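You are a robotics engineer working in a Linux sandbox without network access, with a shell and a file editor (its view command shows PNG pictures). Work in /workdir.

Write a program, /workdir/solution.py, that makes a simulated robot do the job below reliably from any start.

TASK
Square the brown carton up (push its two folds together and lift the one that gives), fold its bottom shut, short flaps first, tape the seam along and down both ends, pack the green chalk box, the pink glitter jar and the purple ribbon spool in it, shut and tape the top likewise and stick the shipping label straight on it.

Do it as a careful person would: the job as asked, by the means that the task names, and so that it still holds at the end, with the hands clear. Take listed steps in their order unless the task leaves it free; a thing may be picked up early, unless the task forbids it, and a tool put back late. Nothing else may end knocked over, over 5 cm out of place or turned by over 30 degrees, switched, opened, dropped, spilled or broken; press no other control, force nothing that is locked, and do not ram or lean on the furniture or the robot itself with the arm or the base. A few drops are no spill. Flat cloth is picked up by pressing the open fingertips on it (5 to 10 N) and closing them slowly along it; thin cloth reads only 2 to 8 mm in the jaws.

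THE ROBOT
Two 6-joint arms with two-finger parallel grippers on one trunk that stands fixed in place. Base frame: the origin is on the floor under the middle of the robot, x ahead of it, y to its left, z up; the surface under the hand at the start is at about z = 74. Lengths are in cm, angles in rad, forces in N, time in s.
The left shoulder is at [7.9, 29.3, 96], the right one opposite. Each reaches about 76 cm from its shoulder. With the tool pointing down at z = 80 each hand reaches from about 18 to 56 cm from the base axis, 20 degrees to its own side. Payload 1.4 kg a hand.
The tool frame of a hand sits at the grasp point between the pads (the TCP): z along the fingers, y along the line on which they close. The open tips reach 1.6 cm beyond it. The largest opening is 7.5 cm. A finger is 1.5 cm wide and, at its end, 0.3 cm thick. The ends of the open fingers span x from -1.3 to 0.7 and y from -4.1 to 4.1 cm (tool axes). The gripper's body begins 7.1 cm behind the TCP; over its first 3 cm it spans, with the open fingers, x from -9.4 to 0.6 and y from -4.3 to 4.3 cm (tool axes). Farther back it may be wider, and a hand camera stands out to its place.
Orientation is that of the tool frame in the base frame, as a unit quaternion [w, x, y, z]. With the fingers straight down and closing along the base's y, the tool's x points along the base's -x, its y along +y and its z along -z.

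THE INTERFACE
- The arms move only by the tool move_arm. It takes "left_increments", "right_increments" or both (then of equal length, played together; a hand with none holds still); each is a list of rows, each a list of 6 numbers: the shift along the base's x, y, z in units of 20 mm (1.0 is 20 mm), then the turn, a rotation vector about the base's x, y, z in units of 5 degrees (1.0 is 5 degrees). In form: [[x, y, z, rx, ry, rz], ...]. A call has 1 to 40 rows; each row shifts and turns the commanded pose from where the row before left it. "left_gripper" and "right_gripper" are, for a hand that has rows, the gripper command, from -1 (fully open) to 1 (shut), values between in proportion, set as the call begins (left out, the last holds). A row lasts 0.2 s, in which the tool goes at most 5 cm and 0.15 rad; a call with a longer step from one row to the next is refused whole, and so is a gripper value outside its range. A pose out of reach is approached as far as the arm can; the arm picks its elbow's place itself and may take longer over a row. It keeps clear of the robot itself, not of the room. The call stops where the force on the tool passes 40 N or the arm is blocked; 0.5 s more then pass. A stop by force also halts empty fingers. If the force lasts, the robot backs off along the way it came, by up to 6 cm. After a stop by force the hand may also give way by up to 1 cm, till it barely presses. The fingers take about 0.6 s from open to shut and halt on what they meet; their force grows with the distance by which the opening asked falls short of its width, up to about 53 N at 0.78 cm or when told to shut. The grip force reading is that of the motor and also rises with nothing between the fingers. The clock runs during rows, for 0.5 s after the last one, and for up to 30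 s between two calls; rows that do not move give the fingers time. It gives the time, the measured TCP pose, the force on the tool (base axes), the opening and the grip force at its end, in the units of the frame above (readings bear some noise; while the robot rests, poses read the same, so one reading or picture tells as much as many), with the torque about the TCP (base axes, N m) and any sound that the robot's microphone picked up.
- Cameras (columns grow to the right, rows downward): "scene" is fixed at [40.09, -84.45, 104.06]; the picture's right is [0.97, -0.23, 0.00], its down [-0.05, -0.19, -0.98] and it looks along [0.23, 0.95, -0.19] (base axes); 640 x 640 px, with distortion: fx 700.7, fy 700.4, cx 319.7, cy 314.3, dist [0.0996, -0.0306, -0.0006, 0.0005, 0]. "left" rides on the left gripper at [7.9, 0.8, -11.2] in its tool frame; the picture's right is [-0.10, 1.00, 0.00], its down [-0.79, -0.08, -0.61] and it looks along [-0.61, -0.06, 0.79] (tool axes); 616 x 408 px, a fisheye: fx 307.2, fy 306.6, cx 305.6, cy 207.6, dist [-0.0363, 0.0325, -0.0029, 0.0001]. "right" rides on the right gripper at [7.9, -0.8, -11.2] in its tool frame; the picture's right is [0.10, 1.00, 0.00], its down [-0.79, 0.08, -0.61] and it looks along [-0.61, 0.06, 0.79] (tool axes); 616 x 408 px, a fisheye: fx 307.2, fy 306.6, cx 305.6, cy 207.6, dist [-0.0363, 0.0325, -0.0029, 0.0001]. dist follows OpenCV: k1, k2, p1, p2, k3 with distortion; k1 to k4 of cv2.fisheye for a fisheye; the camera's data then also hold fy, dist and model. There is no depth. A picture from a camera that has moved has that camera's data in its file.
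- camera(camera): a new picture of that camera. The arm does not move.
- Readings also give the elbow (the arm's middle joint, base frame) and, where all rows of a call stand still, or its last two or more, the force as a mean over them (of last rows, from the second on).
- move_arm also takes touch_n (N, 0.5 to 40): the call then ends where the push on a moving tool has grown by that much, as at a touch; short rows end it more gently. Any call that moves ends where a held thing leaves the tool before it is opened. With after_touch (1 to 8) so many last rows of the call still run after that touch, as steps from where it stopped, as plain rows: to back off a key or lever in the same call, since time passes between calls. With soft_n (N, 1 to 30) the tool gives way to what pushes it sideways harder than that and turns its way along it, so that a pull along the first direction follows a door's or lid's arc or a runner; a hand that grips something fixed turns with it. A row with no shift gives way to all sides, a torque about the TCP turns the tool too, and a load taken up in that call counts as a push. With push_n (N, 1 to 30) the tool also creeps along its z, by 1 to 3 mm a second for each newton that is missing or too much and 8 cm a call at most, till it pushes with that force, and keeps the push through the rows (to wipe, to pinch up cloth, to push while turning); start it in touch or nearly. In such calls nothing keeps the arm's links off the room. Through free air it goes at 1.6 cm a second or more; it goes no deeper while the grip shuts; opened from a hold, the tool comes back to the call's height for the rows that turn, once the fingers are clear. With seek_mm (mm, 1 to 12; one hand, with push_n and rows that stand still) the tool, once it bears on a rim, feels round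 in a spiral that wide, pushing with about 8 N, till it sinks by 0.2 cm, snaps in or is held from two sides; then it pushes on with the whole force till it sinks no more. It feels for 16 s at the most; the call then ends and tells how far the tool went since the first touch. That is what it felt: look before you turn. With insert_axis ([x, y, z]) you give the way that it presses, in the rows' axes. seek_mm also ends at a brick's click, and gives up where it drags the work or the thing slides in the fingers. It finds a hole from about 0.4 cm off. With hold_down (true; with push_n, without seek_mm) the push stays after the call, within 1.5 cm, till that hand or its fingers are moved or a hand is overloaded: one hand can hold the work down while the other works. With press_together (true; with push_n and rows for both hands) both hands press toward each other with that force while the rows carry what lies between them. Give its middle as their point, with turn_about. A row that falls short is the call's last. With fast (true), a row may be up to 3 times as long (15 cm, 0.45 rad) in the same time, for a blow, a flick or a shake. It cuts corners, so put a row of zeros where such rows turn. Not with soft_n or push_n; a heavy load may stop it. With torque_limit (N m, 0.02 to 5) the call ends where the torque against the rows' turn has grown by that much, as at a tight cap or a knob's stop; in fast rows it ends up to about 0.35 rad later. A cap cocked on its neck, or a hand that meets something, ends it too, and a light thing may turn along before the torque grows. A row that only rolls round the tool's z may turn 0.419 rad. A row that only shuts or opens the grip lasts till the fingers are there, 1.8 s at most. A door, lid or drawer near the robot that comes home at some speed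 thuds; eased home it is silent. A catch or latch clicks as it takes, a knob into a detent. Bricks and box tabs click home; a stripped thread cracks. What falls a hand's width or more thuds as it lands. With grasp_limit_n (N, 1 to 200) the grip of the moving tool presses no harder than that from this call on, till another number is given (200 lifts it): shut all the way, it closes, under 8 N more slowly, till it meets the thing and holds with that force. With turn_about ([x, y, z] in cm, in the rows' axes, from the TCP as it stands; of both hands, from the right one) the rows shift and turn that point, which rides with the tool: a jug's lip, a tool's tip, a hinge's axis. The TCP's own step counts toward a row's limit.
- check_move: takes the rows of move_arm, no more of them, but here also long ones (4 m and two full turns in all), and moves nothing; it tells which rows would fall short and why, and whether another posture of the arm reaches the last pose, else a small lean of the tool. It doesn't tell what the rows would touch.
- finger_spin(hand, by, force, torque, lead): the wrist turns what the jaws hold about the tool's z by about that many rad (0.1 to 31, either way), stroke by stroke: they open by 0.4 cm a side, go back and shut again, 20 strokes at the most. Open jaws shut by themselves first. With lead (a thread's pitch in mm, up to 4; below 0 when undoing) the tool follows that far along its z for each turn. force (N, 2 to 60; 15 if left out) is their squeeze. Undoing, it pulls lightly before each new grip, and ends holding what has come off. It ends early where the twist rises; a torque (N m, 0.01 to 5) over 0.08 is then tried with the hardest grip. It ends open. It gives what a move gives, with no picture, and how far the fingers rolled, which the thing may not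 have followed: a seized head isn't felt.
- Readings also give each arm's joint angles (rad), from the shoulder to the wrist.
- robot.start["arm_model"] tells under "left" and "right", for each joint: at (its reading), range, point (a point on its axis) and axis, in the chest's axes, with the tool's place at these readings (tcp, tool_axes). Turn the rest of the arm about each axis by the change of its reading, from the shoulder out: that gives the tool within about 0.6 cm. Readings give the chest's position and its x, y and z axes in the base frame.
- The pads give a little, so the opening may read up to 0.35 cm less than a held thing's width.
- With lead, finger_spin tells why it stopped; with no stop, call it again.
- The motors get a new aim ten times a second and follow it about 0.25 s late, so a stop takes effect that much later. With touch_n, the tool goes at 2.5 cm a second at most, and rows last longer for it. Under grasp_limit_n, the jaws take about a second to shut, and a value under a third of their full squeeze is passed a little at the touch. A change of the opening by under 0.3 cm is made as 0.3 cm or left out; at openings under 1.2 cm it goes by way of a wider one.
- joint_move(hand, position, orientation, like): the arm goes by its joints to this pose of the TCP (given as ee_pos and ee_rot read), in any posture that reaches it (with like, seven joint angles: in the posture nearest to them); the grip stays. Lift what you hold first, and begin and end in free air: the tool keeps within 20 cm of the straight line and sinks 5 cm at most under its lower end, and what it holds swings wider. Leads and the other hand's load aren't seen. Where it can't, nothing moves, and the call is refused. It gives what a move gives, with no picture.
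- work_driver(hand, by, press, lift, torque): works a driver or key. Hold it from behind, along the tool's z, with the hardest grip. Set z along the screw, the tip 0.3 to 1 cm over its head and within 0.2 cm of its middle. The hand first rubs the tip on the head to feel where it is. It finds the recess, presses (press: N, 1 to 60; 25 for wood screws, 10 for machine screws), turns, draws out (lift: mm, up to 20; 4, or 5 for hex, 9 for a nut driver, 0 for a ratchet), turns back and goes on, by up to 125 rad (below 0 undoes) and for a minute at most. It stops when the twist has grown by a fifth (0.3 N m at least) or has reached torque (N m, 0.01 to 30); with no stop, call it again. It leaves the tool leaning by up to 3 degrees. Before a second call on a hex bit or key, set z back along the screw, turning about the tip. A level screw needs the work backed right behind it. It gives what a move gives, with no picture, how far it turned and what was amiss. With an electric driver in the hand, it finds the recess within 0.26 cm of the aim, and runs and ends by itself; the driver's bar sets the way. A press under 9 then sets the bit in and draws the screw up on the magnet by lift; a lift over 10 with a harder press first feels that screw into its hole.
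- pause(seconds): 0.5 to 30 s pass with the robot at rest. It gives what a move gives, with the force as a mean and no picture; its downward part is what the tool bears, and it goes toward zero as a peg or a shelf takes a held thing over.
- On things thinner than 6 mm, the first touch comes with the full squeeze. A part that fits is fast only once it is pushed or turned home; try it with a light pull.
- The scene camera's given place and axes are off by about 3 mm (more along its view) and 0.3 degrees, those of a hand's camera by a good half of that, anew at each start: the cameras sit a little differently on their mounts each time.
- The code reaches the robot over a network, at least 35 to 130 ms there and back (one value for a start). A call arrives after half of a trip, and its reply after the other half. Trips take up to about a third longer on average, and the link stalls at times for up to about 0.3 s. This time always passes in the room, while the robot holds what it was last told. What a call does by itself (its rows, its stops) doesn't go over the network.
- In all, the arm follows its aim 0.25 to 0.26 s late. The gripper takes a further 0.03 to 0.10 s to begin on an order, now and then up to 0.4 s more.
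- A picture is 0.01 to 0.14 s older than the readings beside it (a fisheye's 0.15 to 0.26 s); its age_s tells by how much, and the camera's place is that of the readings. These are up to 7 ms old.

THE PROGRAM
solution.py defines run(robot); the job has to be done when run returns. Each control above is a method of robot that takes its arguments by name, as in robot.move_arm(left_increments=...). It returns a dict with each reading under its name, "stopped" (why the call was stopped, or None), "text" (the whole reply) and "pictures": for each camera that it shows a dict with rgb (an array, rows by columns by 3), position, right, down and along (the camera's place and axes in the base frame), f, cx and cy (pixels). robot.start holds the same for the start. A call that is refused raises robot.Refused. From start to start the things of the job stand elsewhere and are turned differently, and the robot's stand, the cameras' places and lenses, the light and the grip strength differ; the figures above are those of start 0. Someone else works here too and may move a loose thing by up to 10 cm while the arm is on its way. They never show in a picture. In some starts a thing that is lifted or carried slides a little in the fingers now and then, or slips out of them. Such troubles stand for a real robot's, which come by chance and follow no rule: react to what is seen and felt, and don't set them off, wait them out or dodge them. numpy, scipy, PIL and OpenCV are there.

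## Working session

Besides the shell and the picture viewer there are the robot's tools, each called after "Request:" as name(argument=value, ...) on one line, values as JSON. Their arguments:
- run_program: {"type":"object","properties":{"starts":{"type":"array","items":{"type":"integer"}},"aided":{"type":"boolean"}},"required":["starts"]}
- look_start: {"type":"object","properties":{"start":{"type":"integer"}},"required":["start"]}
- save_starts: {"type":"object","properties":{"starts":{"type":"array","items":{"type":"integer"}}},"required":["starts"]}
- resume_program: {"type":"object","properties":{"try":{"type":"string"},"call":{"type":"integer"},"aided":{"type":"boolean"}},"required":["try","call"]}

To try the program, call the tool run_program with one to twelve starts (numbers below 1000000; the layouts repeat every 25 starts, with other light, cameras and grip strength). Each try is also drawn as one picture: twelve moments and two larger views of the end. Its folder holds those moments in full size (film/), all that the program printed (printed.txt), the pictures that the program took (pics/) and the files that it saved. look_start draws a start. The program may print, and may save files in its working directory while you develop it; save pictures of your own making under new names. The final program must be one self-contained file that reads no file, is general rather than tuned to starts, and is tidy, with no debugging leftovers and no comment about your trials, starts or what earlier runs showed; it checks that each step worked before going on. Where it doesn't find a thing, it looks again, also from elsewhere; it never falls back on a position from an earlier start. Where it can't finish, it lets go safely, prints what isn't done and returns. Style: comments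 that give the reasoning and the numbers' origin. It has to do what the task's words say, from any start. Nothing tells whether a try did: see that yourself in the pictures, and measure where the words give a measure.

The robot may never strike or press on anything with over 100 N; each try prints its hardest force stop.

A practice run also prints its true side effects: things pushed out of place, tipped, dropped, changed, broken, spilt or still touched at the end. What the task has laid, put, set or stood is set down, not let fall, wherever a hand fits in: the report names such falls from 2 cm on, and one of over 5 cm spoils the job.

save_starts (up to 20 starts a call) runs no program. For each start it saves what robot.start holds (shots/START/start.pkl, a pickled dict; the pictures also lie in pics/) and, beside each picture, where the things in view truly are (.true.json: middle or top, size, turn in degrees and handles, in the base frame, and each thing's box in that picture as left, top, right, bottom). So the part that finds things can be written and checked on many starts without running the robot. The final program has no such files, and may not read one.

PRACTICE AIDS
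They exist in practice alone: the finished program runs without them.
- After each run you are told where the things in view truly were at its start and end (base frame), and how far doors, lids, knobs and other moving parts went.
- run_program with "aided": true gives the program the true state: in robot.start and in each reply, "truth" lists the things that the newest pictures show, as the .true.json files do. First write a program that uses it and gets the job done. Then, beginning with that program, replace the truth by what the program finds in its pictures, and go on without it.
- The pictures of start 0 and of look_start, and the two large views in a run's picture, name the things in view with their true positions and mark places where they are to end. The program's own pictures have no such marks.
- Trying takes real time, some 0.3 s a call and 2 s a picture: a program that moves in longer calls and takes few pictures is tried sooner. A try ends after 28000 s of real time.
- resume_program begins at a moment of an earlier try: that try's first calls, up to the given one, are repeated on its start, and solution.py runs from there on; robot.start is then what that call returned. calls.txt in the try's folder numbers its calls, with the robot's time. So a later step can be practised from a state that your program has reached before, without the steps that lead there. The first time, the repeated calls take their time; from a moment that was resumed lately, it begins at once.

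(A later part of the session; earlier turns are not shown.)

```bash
# ---------------------------------------------------------------- the tape gun
# Frame: origin on the table under the pressure roller as the gun lies on its side plate,
# x from the handle to the head, y toward the blade and the roll.

ROLLER, MIDPLANE = 1.2, 2.9  # the roller's radius; the height of the gun's middle plane
GUN_WEIGHT, GUN_MIDDLE = 3.5, vec(-12, 5, MIDPLANE)
GUN_BALLS = np.array([(0, 0, z, 1.4) for z in (-1.6, 0, 1.6)] + [(-3, 1.5, z, 1.8) for z in (-1.2, 1.2)]
                     + [(-10.5 + 2.8 * cosd(t), 6.2 + 2.8 * sind(t), 0, 2.9) for t in range(0, 360, 45)]
                     + [(x, 3.35, 0, 1.9) for x in np.arange(-28.5, -14, 2.5)]) + (0, 0, MIDPLANE, 0)


def on_handle(x, camera_to_head):
    return Pose((x, 3.35, MIDPLANE - 0.4), axes(vec(sind(10), 0, -cosd(10)), y=-Y if camera_to_head else Y))


# Only the second grip lets the wrist lead the gun along the seam, and only the first reaches it at home.
CARRY_GRIP, WORK_GRIP = on_handle(-23, False), on_handle(-19, True)


def burden(rig, grip):
    """Tells the right arm that it bears the gun in this grip, or (None) nothing."""
    arm = rig.arms["right"]
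    arm.weight, arm.held, arm.push_at = 0.0, np.zeros((0, 4)), TIP
    arm.holds = grip and ("gun", grip)
    if grip:
        arm.weight, arm.weight_at = GUN_WEIGHT, grip.inv()(GUN_MIDDLE)
        arm.held, arm.push_at = placed(grip.inv(), GUN_BALLS), grip.inv()(MIDPLANE * Z)


def take_gun(rig, grip):
    find(rig, "gun", "right")
    gun, _ = close_in(rig, "right", "gun", lambda gun: grip, 6.0, hover=7)
    rig.go("right", gun @ grip + 3 * Z)
    rig.settle("right")
    rig.go("right", gun @ grip, speed=0.7)
    rig.grip("right", 0, grasp_limit_n=200)
    st(rig, 'gun', 'right')  # DEV
    if abs(rig.gap("right") - 2.2) > 0.4:
        raise Trouble("missed the gun's handle")
    burden(rig, grip)
    del rig.room["gun"]
    rig.shift("right", 5 * Z, speed=1.0)
    showgun(rig, grip)  # DEV


def lay_gun(rig, place):
    grip = rig.arms["right"].holds[1]
    travel(rig, "right", place @ grip + 4 * Z, speed=2.2)
    rig.settle("right")
    showgun(rig, grip)  # DEV
    rig.go("right", place @ grip, speed=0.6)
    burden(rig, None)
    rig.grip("right", 6.0)
    put(rig, "gun", place)
    rise(rig, "right", 7)


def move_gun(rig, place):
    for _ in range(3):
        if alike(rig.things["gun"], place, 2.5, 8):
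            return
        take_gun(rig, CARRY_GRIP)
        lay_gun(rig, place)
        find(rig, "gun", "right")
    raise Trouble("the gun does not come to lie where it should")


def gun_tool(x, z, lean):
    """The tool, in the carton's top frame, with the roller at (x, z) and the handle leaning lean
    degrees the way it goes."""
    along, toward_blade = vec(-sind(lean), 0, -cosd(lean)), vec(-cosd(lean), 0, sind(lean))
    return Pose((x, 0, z), np.column_stack([along, toward_blade, np.cross(along, toward_blade)])) @ Pose(-MIDPLANE * Z) @ WORK_GRIP


AT_WALL = HALF[0] + ROLLER
TAIL = -4.1  # where the strip ends on each end wall: short of the other seam's strip
BRACE = tip_at(vec(2, -5.6, 0), aslant(-50, 60), EDGE)  # beside the gun's way, on the far flap


def tape_seam(rig, carton):
    """Rolls one strip up the right end, along the seam and down the left end, where the blade cuts
    it. The left hand holds the flaps down, then the carton against the roller's push."""
    top, arm = carton.top(), rig.arms["right"]

    def roll(x, z, lean, ahead, down, speed=0.5, rest=0):
        rig.go("right", top @ gun_tool(x, z, lean), speed=speed, spin=0.05, push=top.R @ vec(ahead, 0, -down), rest=rest)
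        at = top.inv()(rig.where("right")(arm.push_at))
        note(f'#{rig.robot.n}', f1((x, z, lean, ahead, down)), 'at', f1(at), 'box', f1((top.inv() @ true_box(rig)).p))  # DEV
        return at

    travel(rig, "right", top @ gun_tool(-15, TAIL, -10), speed=2.2)
    hold_shut(rig, carton)
    rig.settle("right", point=arm.push_at)
    showgun(rig, WORK_GRIP)  # DEV
    # The tape takes from about 2.5 N on.
    roll(-AT_WALL, TAIL, -10, 0, 0)
    roll(-AT_WALL, TAIL, -10, 3.5, 0, rest=2)
    roll(-AT_WALL, -0.9, -10, 3.5, 0)
    for z in np.arange(-0.5, 2.5, 0.4):
        x = roll(-AT_WALL, z, -10, 3.5, 0)[0]
        if x > -HALF[0]:
            break
    # Over the edge the roller springs forward; it goes on from where it has got to.
    arm.aim, arm.push = top @ gun_tool(x, ROLLER, -10), -4.5 * Z
    roll(-4, ROLLER, -10, 0.3, 5)
    carton.flaps[:] = 90
    rig.play({"left": [rig.aim("left")] * 2}, pushes={"left": NO_PUSH})
    rig.go("left", rig.aim("left") + (3 * Z + 2 * top.R[:, 0]), speed=1)
    rig.go("left", top @ BRACE + 3 * Z, top @ BRACE + 1.5 * Z, gap=0)
    rig.go("left", top @ BRACE, speed=0.5)
    rig.play({"left": [top @ BRACE] * 3}, pushes={"left": -10 * Z})
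    roll(2, ROLLER, 20, 0.3, 5)
    roll(9.5, ROLLER, 55, 0.3, 5)
    for x in np.arange(10.2, 14, 0.6):
        if roll(x, ROLLER, 55, 0.3, 5)[2] < 0.3:
            break
    arm.aim, arm.push = top @ gun_tool(AT_WALL, -0.4, 55), NO_PUSH
    roll(AT_WALL, -1.0, 55, -3.5, 0, speed=0.2)
    roll(AT_WALL, TAIL, 55, -3.5, 0.3)
    # Raising the handle by some 20 degrees brings the blade onto the tape.
    roll(AT_WALL, TAIL, 27, -3.5, 0)
    roll(AT_WALL, TAIL, 27, 0, 0)
    roll(AT_WALL + 3, TAIL, 27, 0, 0)
    roll(AT_WALL + 4, 3, 27, 0, 0, speed=1)
    rig.play({"left": [rig.aim("left")] * 2}, pushes={"left": NO_PUSH})
    rig.shift("left", 5 * Z)
    rig.room["carton"] = carton.block()
E
cat > src/70_pack.py <<'E'


# ---------------------------------------------------------------- the things to pack
# Frame of each: origin under its middle, x along its length.

PACKING_LEANS, MOVING_LEANS = (-20, -10), (-20, -30, -10, 5, 20, 35, 48)


def packed(x, y, z, bearing, sideways, endways):
    return Pose((x, y, z), exp(np.radians([sideways, endways, 0])) @ rot(Z, bearing) @ DOWN)


# Where the tool lets each go, in the carton's frame. The hand with its camera is longer than the
# carton, so it leans away from the camera, which then clears the flaps.
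PACKED = {"chalk box": packed(-6, 0, 5.0, 0, 0, 22), "glitter jar": packed(3.3, -1.5, 6.2, 178, -14, -15),
          "ribbon spool": packed(6.5, 0, 5.5, 180, 0, -24)}


def item_grip(name, bearing, lean):
    """Tool pose, in a thing's frame, whose fingertips reach 1.5 cm down its sides. The chalk box
    is taken near one end, so that the rest of it lies under the palm."""
    along = 2.0 * cosd(bearing) * (name == "chalk box")
    return Pose((along, 0, ITEMS[name][2] - 1.5), aslant(bearing, lean)) @ Pose((0.3, 0, -1.6 + abs(lean) / 90))


def grip_ease(rig, side, name, tool):
    if rig.margin(side, tool) < 0.02:
        return -1.0
    return min(1.5, ease(rig, side, [tool, eased(rig, side, tool + 6 * Z)], ignore=(name, "table")))


def handiest(rig, side, name, pose, leans):
    """The ease of the best grip on a thing at pose, and that grip."""
    best = (-9, None)
    for k, lean in enumerate(leans):
        for bearing in range(0, 360, 180 if name == "chalk box" else 20):
            grip = item_grip(name, bearing, lean)
            best = max(best, (grip_ease(rig, side, name, pose @ grip) - 0.05 * k, grip), key=lambda option: option[0])
        if best[0] > 1.2:
            break
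    return best


def holding(rig, side, name):
    return -0.7 < rig.gap(side) - ITEMS[name][1] < 0.4


def take_item(rig, side, name, leans):
    def choose(pose):
        score, grip = handiest(rig, side, name, pose, leans)
        if score < 0.1:
            raise Trouble(f"the {name} is out of reach")
        return grip

    park(rig, OTHER[side])
    item, grip = close_in(rig, side, name, choose, 7.5)
    rig.go(side, item @ grip + 2.5 * Z)
    rig.settle(side)
    rig.go(side, item @ grip, speed=0.6)
    rig.grip(side, 0, grasp_limit_n=20)  # thirty times their weight, and short of denting them
    st(rig, name, side); showitem(rig, name, side)  # DEV
    if not holding(rig, side, name):
        raise Trouble(f"missed the {name}")
    del rig.room[name]
    arm = rig.arms[side]
    arm.holds = name, grip
    arm.held = placed(grip.inv(), np.array([(x * (ITEMS[name][0] - 4.6), 0, 1.5, 3.0) for x in (-0.5, 0.5)]))
    rise(rig, side, 6)
    return grip


def let_go(rig, side, height):
    arm = rig.arms[side]
    name = arm.holds[0]
    if not holding(rig, side, name):
        raise Trouble(f"lost the {name}")
    rig.grip(side, ITEMS[name][1] + 0.9, grasp_limit_n=200)
    arm.holds, arm.held = None, np.zeros((0, 4))
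    rise(rig, side, height, speed=1.2)


def set_down(rig, side, place):
    name, grip = rig.arms[side].holds
    travel(rig, side, eased(rig, side, place @ grip + 5 * Z))
    rig.go(side, place @ grip + 2 * Z)
    rig.settle(side)
    rig.go(side, place @ grip + -0.2 * Z, speed=0.5)
    let_go(rig, side, 6)
    put(rig, name, place)


def packing_way(rig, name, place):
    return [eased(rig, "left", place @ PACKED[name] + h * Z) for h in (18, 14, 11, 8, 5, 2, 0)]


def pack_item(rig, name, carton):
    take_item(rig, "left", name, PACKING_LEANS)
    way = packing_way(rig, name, carton.place)
    travel(rig, "left", way[0])
    confirm(rig, carton)
    rig.go("left", way[1])
    rig.settle("left")
    rig.go("left", *way[2:], speed=0.8)
    st(rig, 'in', 'left'); showbox(rig); showitem(rig, name)  # DEV
    let_go(rig, "left", 16)
    showitem(rig, name)  # DEV
    del rig.things[name]
E
cat > src/75_label.py <<'E'


# ---------------------------------------------------------------- the label

def label_tool(x, y, z, way):
    """The left hand with the label's near end flat between its pads, pointing along x (way = 1) or against it."""
    return tip_at(vec(x, y, z), axes(vec(way * cosd(15), 0, -sind(15)), y=Z))


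def thumb(x, z):
    return tip_at(vec(x, LABEL_Y, z), aslant(150, 30), EDGE)


LABEL_Y = 3.5  # beside the seam, as on the leaflet
LABEL_GRIP = label_tool(-3.2, 0, 7.5, 1)  # on the end that stands out over the feeder's peeling edge


def take_label(rig):
    park(rig, "right")
    tool = find(rig, "feeder", "left") @ LABEL_GRIP
    travel(rig, "left", tool + -5 * tool.R[:, 2], gap=2.5)
    rig.settle("left")
    rig.go("left", tool, speed=0.8, rest=2)
    rig.grip("left", 0)
    st(rig, 'label', 'left'); showlabel(rig, rig.things["feeder"])  # DEV
    rig.go("left", *[tool + rig.things["feeder"].R @ by for by in (vec(-4, 0, 1.5), vec(-9, 0, 5.5))], speed=0.5)
    arm = rig.arms["left"]
    arm.holds, arm.held = ("label", None), np.array([(0, -1, 4, 3.5), (0, -2.5, 7, 3.5)])


def stick_label(rig, carton):
    """Lays the label's hanging end on the carton, pins it with the right hand, lets go of the other
    end and dabs it down: wiping would drag the carton along."""
    top = carton.top()

    def dab(x, stay=False):
        travel(rig, "right", top @ thumb(x, 3), gap=3.0)
        rig.go("right", top @ thumb(x, 0), speed=0.6)
        rig.play({"right": [top @ thumb(x, 0)] * 3}, pushes={"right": -6 * Z}, rest=2)
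        if not stay:
            lift()

    def lift():
        rig.play({"right": [rig.aim("right")] * 2}, pushes={"right": NO_PUSH})
        rig.shift("right", 3 * Z, speed=0.7)

    y = LABEL_Y - 0.3
    travel(rig, "left", top @ label_tool(2.8, y, 7, -1))
    rig.settle("left")
    dump_views('label.pkl', list(islice(outlooks(rig, "right", top(vec(-1, y, 4)), (26, 33), (20, 40), ["carton"]), 1)) + [rig.look('scene'), rig.look('left')], top=top, tool=rig.where('left'), truth=rig.robot.ever); showlabel(rig, top)  # DEV
    confirm(rig, carton)
    rig.go("left", top @ label_tool(2.8, y, 3.5, -1), top @ label_tool(3.1, y, 1.2, -1), speed=0.45, rest=2)
    showlabel(rig, top)  # DEV
    rig.arms["left"].holds, rig.arms["left"].held = None, np.zeros((0, 4))
    dab(-3.5, stay=True)
    rig.grip("left", 1.5)
    rig.go("left", top @ label_tool(8, y, 2, -1), speed=0.5)
    rig.go("left", top @ label_tool(11, y, 8, -1))
    lift()
    park(rig, "left")
    for x in (0, 3.5):
        dab(x)
    showlabel(rig, top)  # DEV
E
cat > src/80_plan.py <<'E'


# ---------------------------------------------------------------- where to work
# Each stage needs both arms in certain poses round the carton. Its place is chosen so that these
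# are in easy reach and clear of the feeder and the leaflet; loose things in the way are moved.

def dots(block):
    """A block as points, for measuring its distance from other blocks."""
    pose, half = block
    points = np.array(list(product(*[np.linspace(-h, h, int(h / 2) + 2) for h in half])))
    return np.column_stack([pose(points), np.zeros(len(points))])


def block_at(name, pose):
    return pose @ BLOCKS[name][0], BLOCKS[name][1]


def on_table(rig, points):
    """How far the outermost of the points is inside the table's edges."""
    return (TABLE_HALF - np.abs(rig.things["table"].inv()(points)[:, :2])).min()


def judge(rig, tools, solids):
    """For tools (side, pose, the hand's balls) and solid blocks: how well they fit in, as for ease
    but less a little for each loose thing in the way, and the balls that they take up."""
    margin = 10 * min(rig.margin(side, pose) for side, pose, _ in tools)
    if margin < 0:
        return margin - 9, None
    arms = np.vstack([arm_balls(side, inverse(side, pose)[0], hand)[:-4] for side, pose, hand in tools])
    swept = np.vstack([arms, *map(dots, solids)])
    room = min(to_block(arms, *FIXED["stand"]), *(to_block(swept, *rig.room[name]) for name in ("feeder", "leaflet")))
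    crowd = sum(to_block(swept, *rig.room[name]) < 1.5 for name in ("gun", *ITEMS) if name in rig.room)
    return min(margin, room / 2, 1.2) - 0.08 * crowd, swept


def choose(what, options):
    """options: (score, balls, place). The best place and its balls."""
    score, swept, place = max(options, key=lambda option: option[0], default=(0, None, None))
    if swept is None:
        raise Trouble(f"there is no room to {what}")
    note("  place to", what, numbers_of(place), score)  # DEV
    return place, swept


def work_needs(place):
    hand, tools, carton = hand_balls(4), [], Carton(place)
    with_gun = np.vstack([hand, placed(WORK_GRIP.inv(), GUN_BALLS)])
    for carton.lying, carton.sealed in ((False, False), (True, True)):
        tools += [(side, pose @ pivot_grip(side, out), hand) for side in SIDES for pose in turning_way(carton, place)[::3] for out in (0, 3)]
    for carton.lying, carton.sealed in ((False, False), (False, True)):
        lid = carton.lid()
        tools += [(side, lid @ short_flap_tool(side, angle)[0], hand) for side in SIDES for angle in (0, 150)]
        tools += [("left", lid @ pose, hand) for pose in (*[long_flap_tool(g, a) for g in (1, -1) for a in (0, 76)], BRACE, holding_tool(0))]
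        tools += [("right", lid @ gun_tool(*at), with_gun) for at in ((-15, TAIL, -10), (-AT_WALL, 1, -10), (AT_WALL, TAIL, 55), (15, 3, 27))]
    tools += [("left", lid @ label_tool(x, LABEL_Y, 1, -1), hand) for x in (3, 8)] + [("right", lid @ thumb(3.5, 0), hand)]
    return tools, [(place + 9 * Z, vec(HALF[0], 12, 9))]


def choose_work(rig):
    """The seam points at the left arm, at about 130 degrees: only then do gun and left hand pass each other."""
    options = []
    for x, y, yaw in product(np.arange(43, 54, 1.5), np.arange(-20, -7, 1.5), (127, 131, 135)):
        place = flat(x, y, yaw)
        score, swept = judge(rig, *work_needs(place))
        overhang = max(0, 0.5 - on_table(rig, place(cuboid(-HALF, HALF))))
        options.append((score - 0.3 * overhang - 0.02 * np.hypot(x - 47, y + 13) - 0.01 * abs(yaw - 131), swept, place))
    return choose("fold and tape", options)


def choose_packing(rig, work):
    options, hand = [], hand_balls(6)
    for x, y, yaw in product(range(36, 52, 2), range(-12, 5, 2), range(30, 80, 10)):
        place = flat(x, y, yaw)
        tools = [("left", place @ pose + h * Z, hand) for pose in PACKED.values() for h in (0, 11)]
        way = [work.toward(place, t) for t in (0, 0.33, 0.67, 1)]
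        if min(rig.margin(*tool[:2]) for tool in tools) > 0:
            grip = max(flap_grips(), key=lambda grip: min(rig.margin("right", pose @ grip + 17.4 * Z) for pose in way[::3]))
            tools += [("right", pose @ grip + 17.4 * Z, hand) for pose in way]
            score, swept = judge(rig, tools, [(pose + 8.7 * Z, vec(*HALF[:2], 8.7)) for pose in way])
            overhang = max(0, 2.5 - on_table(rig, place(cuboid(-HALF, HALF) / 2)))
            options.append((score - 0.3 * overhang - 0.01 * np.hypot(x - 42, y + 4) - 0.003 * abs(yaw - 50), swept, place))
    return choose("pack", options)


def squaring_needs(place):
    tools = [("left", place @ fold_tool("left", FOLD + out, up), hand_balls(0)) for out, up in ((0, 0), (4, 1), (8, 10))]
    tools += [("right", place @ rising_fold(angle), hand_balls(3)) for angle in (-1, 45, 90, 125)]
    return tools, [block_at("flat carton", place), (place @ Pose((12, 0, 11)), vec(14, 12.1, 3.5))]


def choose_squaring(rig, work):
    """The raised fold must be on the robot's right; the less the carton has to be slid, the better."""
    now, options = rig.things["flat carton"], []
    for place in [now] + [flat(*n) for n in product(range(42, 56, 3), range(-31, -6, 3), range(70, 126, 11))]:
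        tools, solids = squaring_needs(place)
        if on_table(rig, place(np.array([X, -X]) * (FOLD + 1))) > 2 and place.R[1, 0] > 0.8:
            score, swept = judge(rig, tools, solids + [block_at("flat carton", now.toward(place, t)) for t in (0.33, 0.67)])
            slide = np.linalg.norm(place.p - now.p) + 10 * np.linalg.norm(log(place.R @ now.R.T))
            options.append((score - 0.01 * slide - 0.15 * (place is not now), swept, place))
    # Of these the best from which the carton can be stood up.
    fit_for = []
    for score, swept, place in sorted(options, key=lambda option: -option[0]):
        if swept is None or score < max([option[0] for option in fit_for], default=-9):
            break
        way = standing_way(rig, place @ Pose((6.8, 0, HALF[1])), work)
        if way:
            stand_score, more = judge(rig, [(way[0], pose, hand_balls(6)) for pose in way[1][::4]], [])
            fit_for.append((score + min(0, stand_score - 0.5), swept if more is None else np.vstack([swept, more]), place))
    return choose("square the carton", fit_for)


def choose_gun_place(rig, swept, grips):
    """Where the gun lies clear of swept and can be taken in those grips."""
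    options = []
    for x, y, yaw in product(range(38, 62, 3), range(-70, -42, 3), range(0, 100, 12)):
        place = flat(x, y, yaw) @ Pose(-BLOCKS["gun"][0].p * (1, 1, 0))
        score, more = judge(rig, [("right", place @ grip + h * Z, hand_balls(6)) for grip in grips for h in (0, 5)], [block_at("gun", place)])
        if more is not None:
            support = on_table(rig, place(np.array([(0, 0, 0), (-10.5, 11.7, 0), (-21, 3.4, 0)]))) - 1
            score = min(score, to_block(swept, *block_at("gun", place)) / 2, support)
            options.append((score - 0.005 * np.linalg.norm(place.p - rig.things["gun"].p), more, place))
    return choose("lay the gun", options)[0]


def clear_item(rig, name, swept):
    """Moves a thing till it is out of the way and the left hand can take it for packing. Where
    only the right hand reaches it, that one first brings it nearer."""
    def settled(pose):
        return to_block(swept, *block_at(name, pose)) > 1.5 and handiest(rig, "left", name, pose, PACKING_LEANS)[0] > 0.6

    def places(side, grip, final):
        for x, y in sorted(product(range(26, 62, 2), range(-24, 46, 2)), key=lambda at: np.hypot(at[0] - 38, at[1] - 24)):
            spot = vec(x, y, TABLE + 1.5, ITEMS[name][0] / 2)[None]
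            if on_table(rig, spot[:, :3]) > spot[0, 3] + 1.5 and not (final and to_balls(swept, spot) < 2.5) \
                    and min(to_block(spot, *block) for block in rig.room.values()) > 3:
                for pose in (flat(x, y, yaw) for yaw in range(0, 360, 20)):
                    if grip_ease(rig, side, name, pose @ grip) > 0.6 and (
                            settled(pose) if final else handiest(rig, "left", name, pose, MOVING_LEANS)[0] > 0.6):
                        yield pose

    for _ in range(4):
        before = rig.things[name]
        if settled(before):
            return
        side = "left" if handiest(rig, "left", name, before, MOVING_LEANS)[0] > 0.3 else "right"
        grip = take_item(rig, side, name, MOVING_LEANS)
        place = next(places(side, grip, True), None) or next(places(side, grip, False), rig.things[name])
        note("  moves", name, side, numbers_of(before), numbers_of(place))  # DEV
        set_down(rig, side, place)
    raise Trouble(f"found no place for the {name}")
E
cat > src/90_main.py <<'E'


# ---------------------------------------------------------------- the job
# Each step looks at what is there and does what is still missing, so it can be taken again.

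class Job:
    def __init__(self, rig):
        self.rig, self.carton, self.gun_home = rig, None, None

    def look_round(self):
        survey(self.rig)
        self.gun_home = self.rig.things["gun"]

    def make_room(self):
        rig = self.rig
        self.work, working = choose_work(rig)
        self.packing, packing = choose_packing(rig, self.work)
        self.squaring, squaring = choose_squaring(rig, self.work)
        self.swept = np.vstack([working, packing])
        self.stage = choose_gun_place(rig, self.swept, (CARRY_GRIP, WORK_GRIP))
        everything = np.vstack([self.swept, squaring, dots(rig.room["flat carton"])])
        # The nearest things first: they may bar the way to the others.
        for name in sorted(ITEMS, key=lambda name: np.hypot(*(rig.things[name].p[:2] - (6, 30)))):
            clear_item(rig, name, everything)
        if to_block(squaring, *rig.room["gun"]) < 1.5:
            move_gun(rig, choose_gun_place(rig, everything, [CARRY_GRIP]))

    def square(self):
        rig = self.rig
        if "flat carton" in rig.room:
            for _ in range(5):
                if alike(measure_flat(rig), self.squaring, 1.8, 6):
                    break
                drag_flat(rig, self.squaring)
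            else:
                raise Trouble("the flat carton does not slide into place")
            self.carton = square_up(rig)
        see_carton(rig, self.carton)

    def stand(self):
        if self.carton.lying:
            stand_up(self.rig, self.carton, self.work)
            see_carton(self.rig, self.carton)

    def fold(self):
        rig, carton = self.rig, self.carton
        for _ in range(9):
            if carton.flaps[2:].max() < 20 and not alike(carton.place, self.work, 2.5, 7):
                carry_carton(rig, carton, self.work)
            elif carton.flaps[:2].min() < 60:
                fold_short(rig, carton)
            elif carton.flaps[2:].min() < 25:
                crease_long(rig, carton, -1 if carton.flaps[3] < 25 else 1)
            else:
                return
            see_carton(rig, carton)
        raise Trouble("the flaps do not stay folded")

    def tape(self):
        rig, carton = self.rig, self.carton
        park(rig, "left")
        move_gun(rig, self.stage)
        take_gun(rig, WORK_GRIP)
        tape_seam(rig, carton)
        lay_gun(rig, self.stage)
        views = see_carton(rig, carton)
        dump_views(f'tape{int(carton.sealed)}.pkl', views, carton=carton)  # DEV

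    def turn_over(self):
        rig, carton = self.rig, self.carton
        for _ in range(5):
            if carton.sealed and not carton.lying:
                return
            # After its first quarter turn its middle lies 3 cm beyond the work place, to end there.
            quarter_turn(rig, carton, self.work if carton.lying else self.work @ Pose(-3 * Y))
            see_carton(rig, carton)
        raise Trouble("the carton does not turn over")

    def pack(self):
        rig, carton = self.rig, self.carton
        for name in ITEMS:
            if name in rig.things:
                for _ in range(3):
                    if not alike(carton.place, self.packing, 2.5, 8):
                        carry_carton(rig, carton, self.packing)
                        see_carton(rig, carton)
                pack_item(rig, name, carton)
                see_carton(rig, carton)

    def label(self):
        take_label(self.rig)
        stick_label(self.rig, self.carton)
        views = see_carton(self.rig, self.carton)
        dump_views('labelled.pkl', views, carton=self.carton)  # DEV

    def tidy(self):
        park(self.rig, "left")
        move_gun(self.rig, self.gun_home)
        park(self.rig, "right")


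STEPS = [("find the things", Job.look_round), ("make room", Job.make_room), ("square the carton", Job.square),
         ("stand it up", Job.stand), ("fold its bottom", Job.fold), ("tape its bottom", Job.tape),
         ("turn it over", Job.turn_over), ("pack it", Job.pack), ("fold its top", Job.fold), ("tape its top", Job.tape),
         ("stick the label on", Job.label), ("put the gun back", Job.tidy)]
E
python3 - <<'E'
def sub(f,a,b):
    s=open(f).read(); assert a in s,(f,a); open(f,'w').write(s.replace(a,b,1))
sub('src/10_arm.py','''        self.held = np.zeros((0, 4))  # balls (tool frame) round what the hand carries
''','''        self.holds = None  # the name of what the hand carries, and the grip on it
        self.held = np.zeros((0, 4))  # balls (tool frame) round that
''')
sub('src/38_square.py','''def drag_flat(''','''def measure_flat(rig):
    """The flat carton's place, to a millimetre or two, from its outline in both hands' pictures."""
    carton = rig.things["flat carton"]
    views = [view for side in SIDES for view in islice(outlooks(rig, side, carton.p, (32, 40, 48), through=["flat carton"]), 1)]
    if not recognise(rig, views + [rig.look("scene")], "flat carton"):
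        find(rig, "flat carton", "right")
    carton = rig.things["flat carton"]
    matches = [(view, match) for view in views if (match := match_flat(view, carton))]
    if matches:
        def misses(numbers):
            return np.concatenate([((view.project(flat(*numbers)(points)) - pixels) * normals).sum(1) for view, (points, pixels, normals) in matches])

        put(rig, "flat carton", flat(*least_squares(misses, numbers_of(carton)).x))
    showflat(rig, len(matches))  # DEV
    return rig.things["flat carton"]


def drag_flat(''')
sub('src/28_look.py','''def put(rig, name, pose):
    rig.things[name], rig.room[name] = pose, (pose @ BLOCKS[name][0], BLOCKS[name][1])
''','''def block_at(name, pose):
    return pose @ BLOCKS[name][0], BLOCKS[name][1]


def put(rig, name, pose):
    rig.things[name], rig.room[name] = pose, block_at(name, pose)
''')
sub('src/80_plan.py','''def block_at(name, pose):
    return pose @ BLOCKS[name][0], BLOCKS[name][1]


''','')
E
cat > src/dev.py <<'E'


# ======================= development hooks (not in the final program)
import pickle, base64, time, traceback
np.set_printoptions(precision=1, suppress=True, linewidth=200)
_log = open('log.txt', 'w')
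def note(*a): print(*[round(float(x), 2) if isinstance(x, (float, np.floating)) else x for x in a], file=_log, flush=True)
f1 = lambda v: ' '.join('%.1f' % x for x in v)
f0 = lambda v: '(' + ' '.join('%d' % round(x) for x in v) + ')'
class Counted:
    def __init__(s, robot, n=0): s.r = robot; s.n = n; s.start = robot.start; s.Refused = robot.Refused; s.truth = {}; s.ever = {}; s.see(robot.start)
    def see(s, r):
        if r.get('truth'):
            s.truth = {t['name'].replace('brown carton ', ''): t for t in r['truth']}; s.ever.update(s.truth)
    def __getattr__(s, k):
        f = getattr(s.r, k)
        def g(**kw):
            r = f(**kw); s.n += 1; s.see(r); return r
        return g
_send = Rig.send
def _send2(self, told, gaps=None, **o):
    try: _send(self, told, gaps, **o)
    except Halted as e: note('  STOP', self.robot.n, str(e)[:140]); raise
    finally:
        snd = [str(v) for k, v in self.reply.items() if 'sound' in k or 'hear' in k]
        if snd and set(snd[0].split(', ')) != {'rip'}: note('  SOUND', self.robot.n, snd)
Rig.send = _send2
_play = Rig.play
def _play2(self, paths, *a, **o):
    for s, P in paths.items():
        q, m = min((self.arms[s].joints(p) for p in P), key=lambda x: x[1])
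        if m < 0.01: note('  !! margin', self.robot.n, s, m, q)
    return _play(self, paths, *a, **o)
Rig.play = _play2
def st(rig, tag='', *sides):
    for s in sides or SIDES:
        w = rig.where(s)
        note(f'#{rig.robot.n} {tag} {s[0]} tip', f1(w(TIP)), 'lag', f1(rig.lag(s)), f0(np.degrees(log(w.R @ rig.aim(s).R.T))), 'F', f0(rig.reply[s + '_wrist_force']), 'g', rig.gap(s))
def flapstr(T):
    g = lambda n: '%d' % round(T[n]['now']) if n in T else '-'
    wall = next((T[n]['now'] if n != 'back wall' else 180 - T[n]['now'] for n in ('left wall', 'right wall', 'back wall') if n in T), None)
    return f'wall {wall} B ' + ','.join(g(f'{n} bottom flap') for n in ('left', 'right', 'front', 'back')) + ' T ' + ','.join(g(f'{n} top flap') for n in ('left', 'right', 'front', 'back'))
def angles_(rig): note('     ', flapstr(rig.robot.truth))
def checkpoint(name, job):
    rig = job.rig; robot, reply = rig.robot, rig.reply; rig.robot = None; rig.reply = {k: v for k, v in reply.items() if k != 'pictures'}
    pickle.dump((robot.n, _plain((job, OFFSET.copy(), robot.ever))), open(f'ckpt_{name}.pkl', 'wb')); rig.robot, rig.reply = robot, reply
    note('CKPT', name, robot.n, reply['clock'])
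def _plain(o):
    if type(o).__module__ not in ('builtins', 'numpy') and hasattr(o, '__dict__'): return ('__obj__', type(o).__name__, _plain(o.__dict__))
    if isinstance(o, dict): return {k: _plain(v) for k, v in o.items()}
    if isinstance(o, (list, tuple)): return type(o)(_plain(v) for v in o)
    return o
def _rich(o):
    if isinstance(o, tuple) and len(o) == 3 and isinstance(o[0], str) and o[0] == '__obj__':
        x = object.__new__(globals()[o[1]]); x.__dict__.update(_rich(o[2])); return x
    if isinstance(o, dict): return {k: _rich(v) for k, v in o.items()}
    if isinstance(o, (list, tuple)): return type(o)(_rich(v) for v in o)
    return o
def restore(robot):
    n, o = pickle.loads(base64.b64decode(CKPT)); job, OFFSET[:], ever = _rich(o)
    job.rig.robot = Counted(robot, n); job.rig.robot.ever = {**ever, **job.rig.robot.ever}
    return job
def true_flat(T):
    if 'back wall' not in T: return None
    t = T['back wall']; u = unit(vec(*t['centre'][:2], 0) - vec(*t['pivot'][:2], 0))
    return flat(*(vec(*t['pivot']) + 17 * u)[:2], heading(u))
def showflat(rig, tag=''):
    t = true_flat(rig.robot.ever)
    if t: note(f'  #{rig.robot.n} flat', numbers_of(rig.things['flat carton']), 'err', numbers_of((t + OFFSET).inv() @ rig.things['flat carton']), tag)
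def dump_views(path, views, **more):
    pickle.dump(([{**{k: _plain(x) for k, x in v.__dict__.items() if k not in ('arm','tints','light','chroma')}, 'side': v.arm and v.arm.side} for v in views], _plain(more)), open(path, 'wb'))
def load_views(path, arms=None):
    L, more = pickle.load(open(path, 'rb')); out = []
    for d in L:
        v = object.__new__(View); v.__dict__.update(_rich(d)); v.arm = v.side and (arms[v.side] if arms else Arm(v.side)); v.tints = {}; g = v.grey; v.balance(g); out.append(v)
    return out, _rich(more)
PIV={'front bottom flap':(0,-7.15,-5.1),'back bottom flap':(0,7.15,-5.1),'front top flap':(0,-7.15,5.1),'back top flap':(0,7.15,5.1),
     'right bottom flap':(-10.17,0,-4.7),'left bottom flap':(10.17,0,-4.7),'right top flap':(-10.17,0,4.7),'left top flap':(10.17,0,4.7)}
OFFSET=vec(0,0,0)
def true_box(rig):
    T=rig.robot.truth; k=[n for n in PIV if n in T]; A=[PIV[n] for n in k]; B=[T[n]['pivot'] for n in k]
    for n,p in (('brown carton',(0,-7.15,0)),('back wall',(0,7.15,0)),('right wall',(-10.17,0,0)),('left wall',(10.17,0,0))):
        if n in T: A.append(p); B.append(T[n]['centre'])
    A,B=np.array(A,float),np.array(B,float)
    if len(A)<3 or np.linalg.svd(A-A.mean(0))[1][1]<1: return Pose()
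    wall = next((T[n]['now'] if n != 'back wall' else 180 - T[n]['now'] for n in ('left wall', 'right wall', 'back wall') if n in T), 90)
    A=np.column_stack([A[:,0]+A[:,1]*cosd(wall)*-1,A[:,1]*sind(wall),A[:,2]])
    R=Rotation.align_vectors(B-B.mean(0),A-A.mean(0))[0].as_matrix()
    return Pose(B.mean(0)-R@A.mean(0)+OFFSET,R)
def showbox(rig,tag=''):
    if not rig.robot.truth: return
    b=true_box(rig); note(f'  #{rig.robot.n} {tag} box',f1(b.p),'yaw %.0f'%heading(b.R[:,0]),'z',f0(b.R[:,2]*10),flapstr(rig.robot.truth))
def compare(rig,carton,quality,views):
    b=true_box(rig); m=carton.middle()
    note(f'  #{rig.robot.n} SEE',f1(numbers_of(carton.place)),'LS'[not carton.lying],'sh %.0f'%carton.shear,f0(carton.flaps),'q %.2f'%quality,
         *(('| err',f1(m.inv()(b.p)),'%.0f'%wrap(heading(b.R[:,0])-heading(m.R[:,0]),180),flapstr(rig.robot.truth)) if rig.robot.truth else ()))
    dump_views(f'see_{rig.robot.n}.pkl',views,carton=carton,truth=rig.robot.truth)
NAMES={'chalk box':'green chalk box','glitter jar':'pink glitter jar','ribbon spool':'purple ribbon spool'}
def showitem(rig,name,side='left'):
    t=rig.robot.truth.get(NAMES[name])
    if t: note('   ',name,'in box',f1(true_box(rig).inv()(vec(*t['centre'])+OFFSET)+5.2*Z),'tilt',t.get('tilt'),'in hand',f1(rig.where(side).inv()(vec(*t['centre'])+OFFSET)))
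def showgun(rig,grip):
    t=rig.robot.truth.get('blue tape gun')
    if t: g=rig.where('right')@grip.inv(); note('    gun centre off',f1(g.inv()(vec(*t['centre'])+OFFSET)-(-14.15,5.05,2.9)),'yaw',t['yaw'],'tilt',t['tilt'])
def showlabel(rig,L):
    t=rig.robot.truth.get('shipping label')
    if t: note(f'  #{rig.robot.n}','label',f1(L.inv()(vec(*t['centre'])+OFFSET)),'yaw',wrap(t['yaw']+90-heading(L.R[:,0]),180),t['tilt'],t['foot_top_z'])
def steps(job, first, last):
    for k in range(first, last):
        note('=====', k, STEPS[k][0]); STEPS[k][1](job)
        if k == 0 and true_flat(job.rig.robot.ever):
            OFFSET[:] = job.rig.things['flat carton'].p - true_flat(job.rig.robot.ever).p; note('offset', OFFSET)
        checkpoint(str(k + 1), job)
def run(robot):
    try: experiment(robot)
    except Exception as e: note('TROUBLE', str(e)[:150], [f'{f.name}:{f.line[:50]}' for f in traceback.extract_tb(e.__traceback__)[3:] if f.name not in ('play','_play2','_send2','send','go')])
E
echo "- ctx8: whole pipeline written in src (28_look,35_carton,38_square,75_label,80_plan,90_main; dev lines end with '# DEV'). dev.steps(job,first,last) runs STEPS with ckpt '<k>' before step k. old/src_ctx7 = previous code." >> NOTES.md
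```

```text
(no output)
```

```bash
cd /workdir; ls; wc -l src/*; cat build.py; cat tools/dry.py
```

```text
build.py
exp.py
lib0.py
old
pics
runs
shots
solution.py
src
start0
tools
view
   131 src/00_head.py
   275 src/10_arm.py
   131 src/15_room.py
   135 src/20_view.py
   114 src/22_fit.py
    91 src/25_shapes.py
   102 src/28_look.py
   131 src/30_calib.py
    94 src/35_carton.py
   111 src/38_square.py
   126 src/40_box.py
    97 src/50_flaps.py
   129 src/60_tape.py
   107 src/70_pack.py
    63 src/75_label.py
   146 src/80_plan.py
   105 src/90_main.py
   116 src/dev.py
  2204 total
#!/usr/bin/env python3
"""build.py [exp file] [run folder:checkpoint name]  -> solution.py (dev build)"""
import sys,glob,base64,pickle,os
os.chdir('/workdir')
exp=sys.argv[1] if len(sys.argv)>1 else 'exp.py'
s=''.join(open(f).read() for f in sorted(glob.glob('src/[0-9]*.py')))+open('src/dev.py').read()
ck='None'
if len(sys.argv)>2:
    run,name=sys.argv[2].split(':'); d=sorted(glob.glob(f'runs/{run}*'),key=len)[0]; raw=open(f'{d}/ckpt_{name}.pkl','rb').read()
    ck=repr(base64.b64encode(raw).decode()); print('resume',os.path.basename(d),'call',pickle.loads(raw)[0])
s+=f'CKPT={ck}\n'+open(exp).read()
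compile(s,'solution.py','exec'); open('solution.py','w').write(s)
exec(open('/workdir/tools/dev.py').read())
class Fake:
    n=0; truth={}
    def pause(s,**k): return {}
LOGGED=[]
def _dry_send(self,told,gaps=None,**o):
    for s in told:
        a=self.arms[s]; a.read=a.joints(a.aim)[0]
        if gaps and gaps.get(s) is not None: self.reply[s+'_finger_gap']=gaps[s]
    self.robot.n+=1
Rig.send=_dry_send
def _dry_play(self,paths,gaps=None,*a,**o):
    out=''
    for s,P in paths.items():
        m=min(self.arms[s].joints(p)[1] for p in P); d=clearances(self,s,(gaps or {}).get(s))
        D=np.min([d(inverse(s,p)[0]) for p in P[::2]+P[-1:]],0); names=['ahead','arm']+list({**FIXED,**self.room})
        bad=[f'{n}={v:.1f}' for n,v in zip(names,D) if v<DRY_MIN[0] and n not in DRY_IGNORE]
        if m<0.05 or bad: out+=f' {s[0]} m={m:.2f} '+' '.join(bad)
    if out:
        import inspect; f=[x for x in inspect.stack()[1:6] if x.function not in('go','shift','grip','travel','_dry_play')][0]
        print(f'  dry#{self.robot.n} {f.function}:{f.lineno}',out)
    return _play(self,paths,gaps,*a,**o)
DRY_MIN=[0.5]; DRY_IGNORE={'table'}
Rig.play=_dry_play
def dry_rig(ck):
    run,name=ck.split(':'); n,o=pickle.load(open(sorted(glob.glob(f'/workdir/runs/{run}*'),key=len)[0]+f'/ckpt_{name}.pkl','rb')); rig,S=_rich(o)
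    rig.robot=Fake(); rig.robot.truth={t['name'].replace('brown carton ',''):t for t in rig.reply.get('truth',[])}
    return rig,S
def st(*a,**k): pass
def showbox(*a,**k): pass
def checkpoint(*a,**k): pass
def surveyed(k,run='066'):
    """calibrated rig, views, carton, truth of a saved survey (cached)"""
    rig,S=dry_rig(f'{run}_start{k}:raw'); V,M=load_views(f'/workdir/runs/{run}_start{k}/survey.pkl',rig.arms); f=f'/tmp/cal_{run}_{k}.pkl'
    if os.path.exists(f):
        errs,poses,c,rig.scene_error=_rich(pickle.load(open(f,'rb')))
        for a,e in zip(rig.arms.values(),errs): a.error=e
        for v,p in zip(V,poses): v.pose=p
    else:
        c,V=calibrated(rig,M['carton'],V); pickle.dump(_plain(([a.error for a in rig.arms.values()],[v.pose for v in V],c,rig.scene_error)),open(f,'wb'))
    return rig,V,c,M['truth']
TRUE={**NAMES,'gun':'blue tape gun','feeder':'shipping label'}
def true_pose(T,n):
    t=T.get(TRUE.get(n))
    if t is None: return None
    p=flat(*t['centre'][:2],t['yaw']+90*(n=='feeder'))
    return p@Pose((14.15,-5.05,0)) if n=='gun' else p
```

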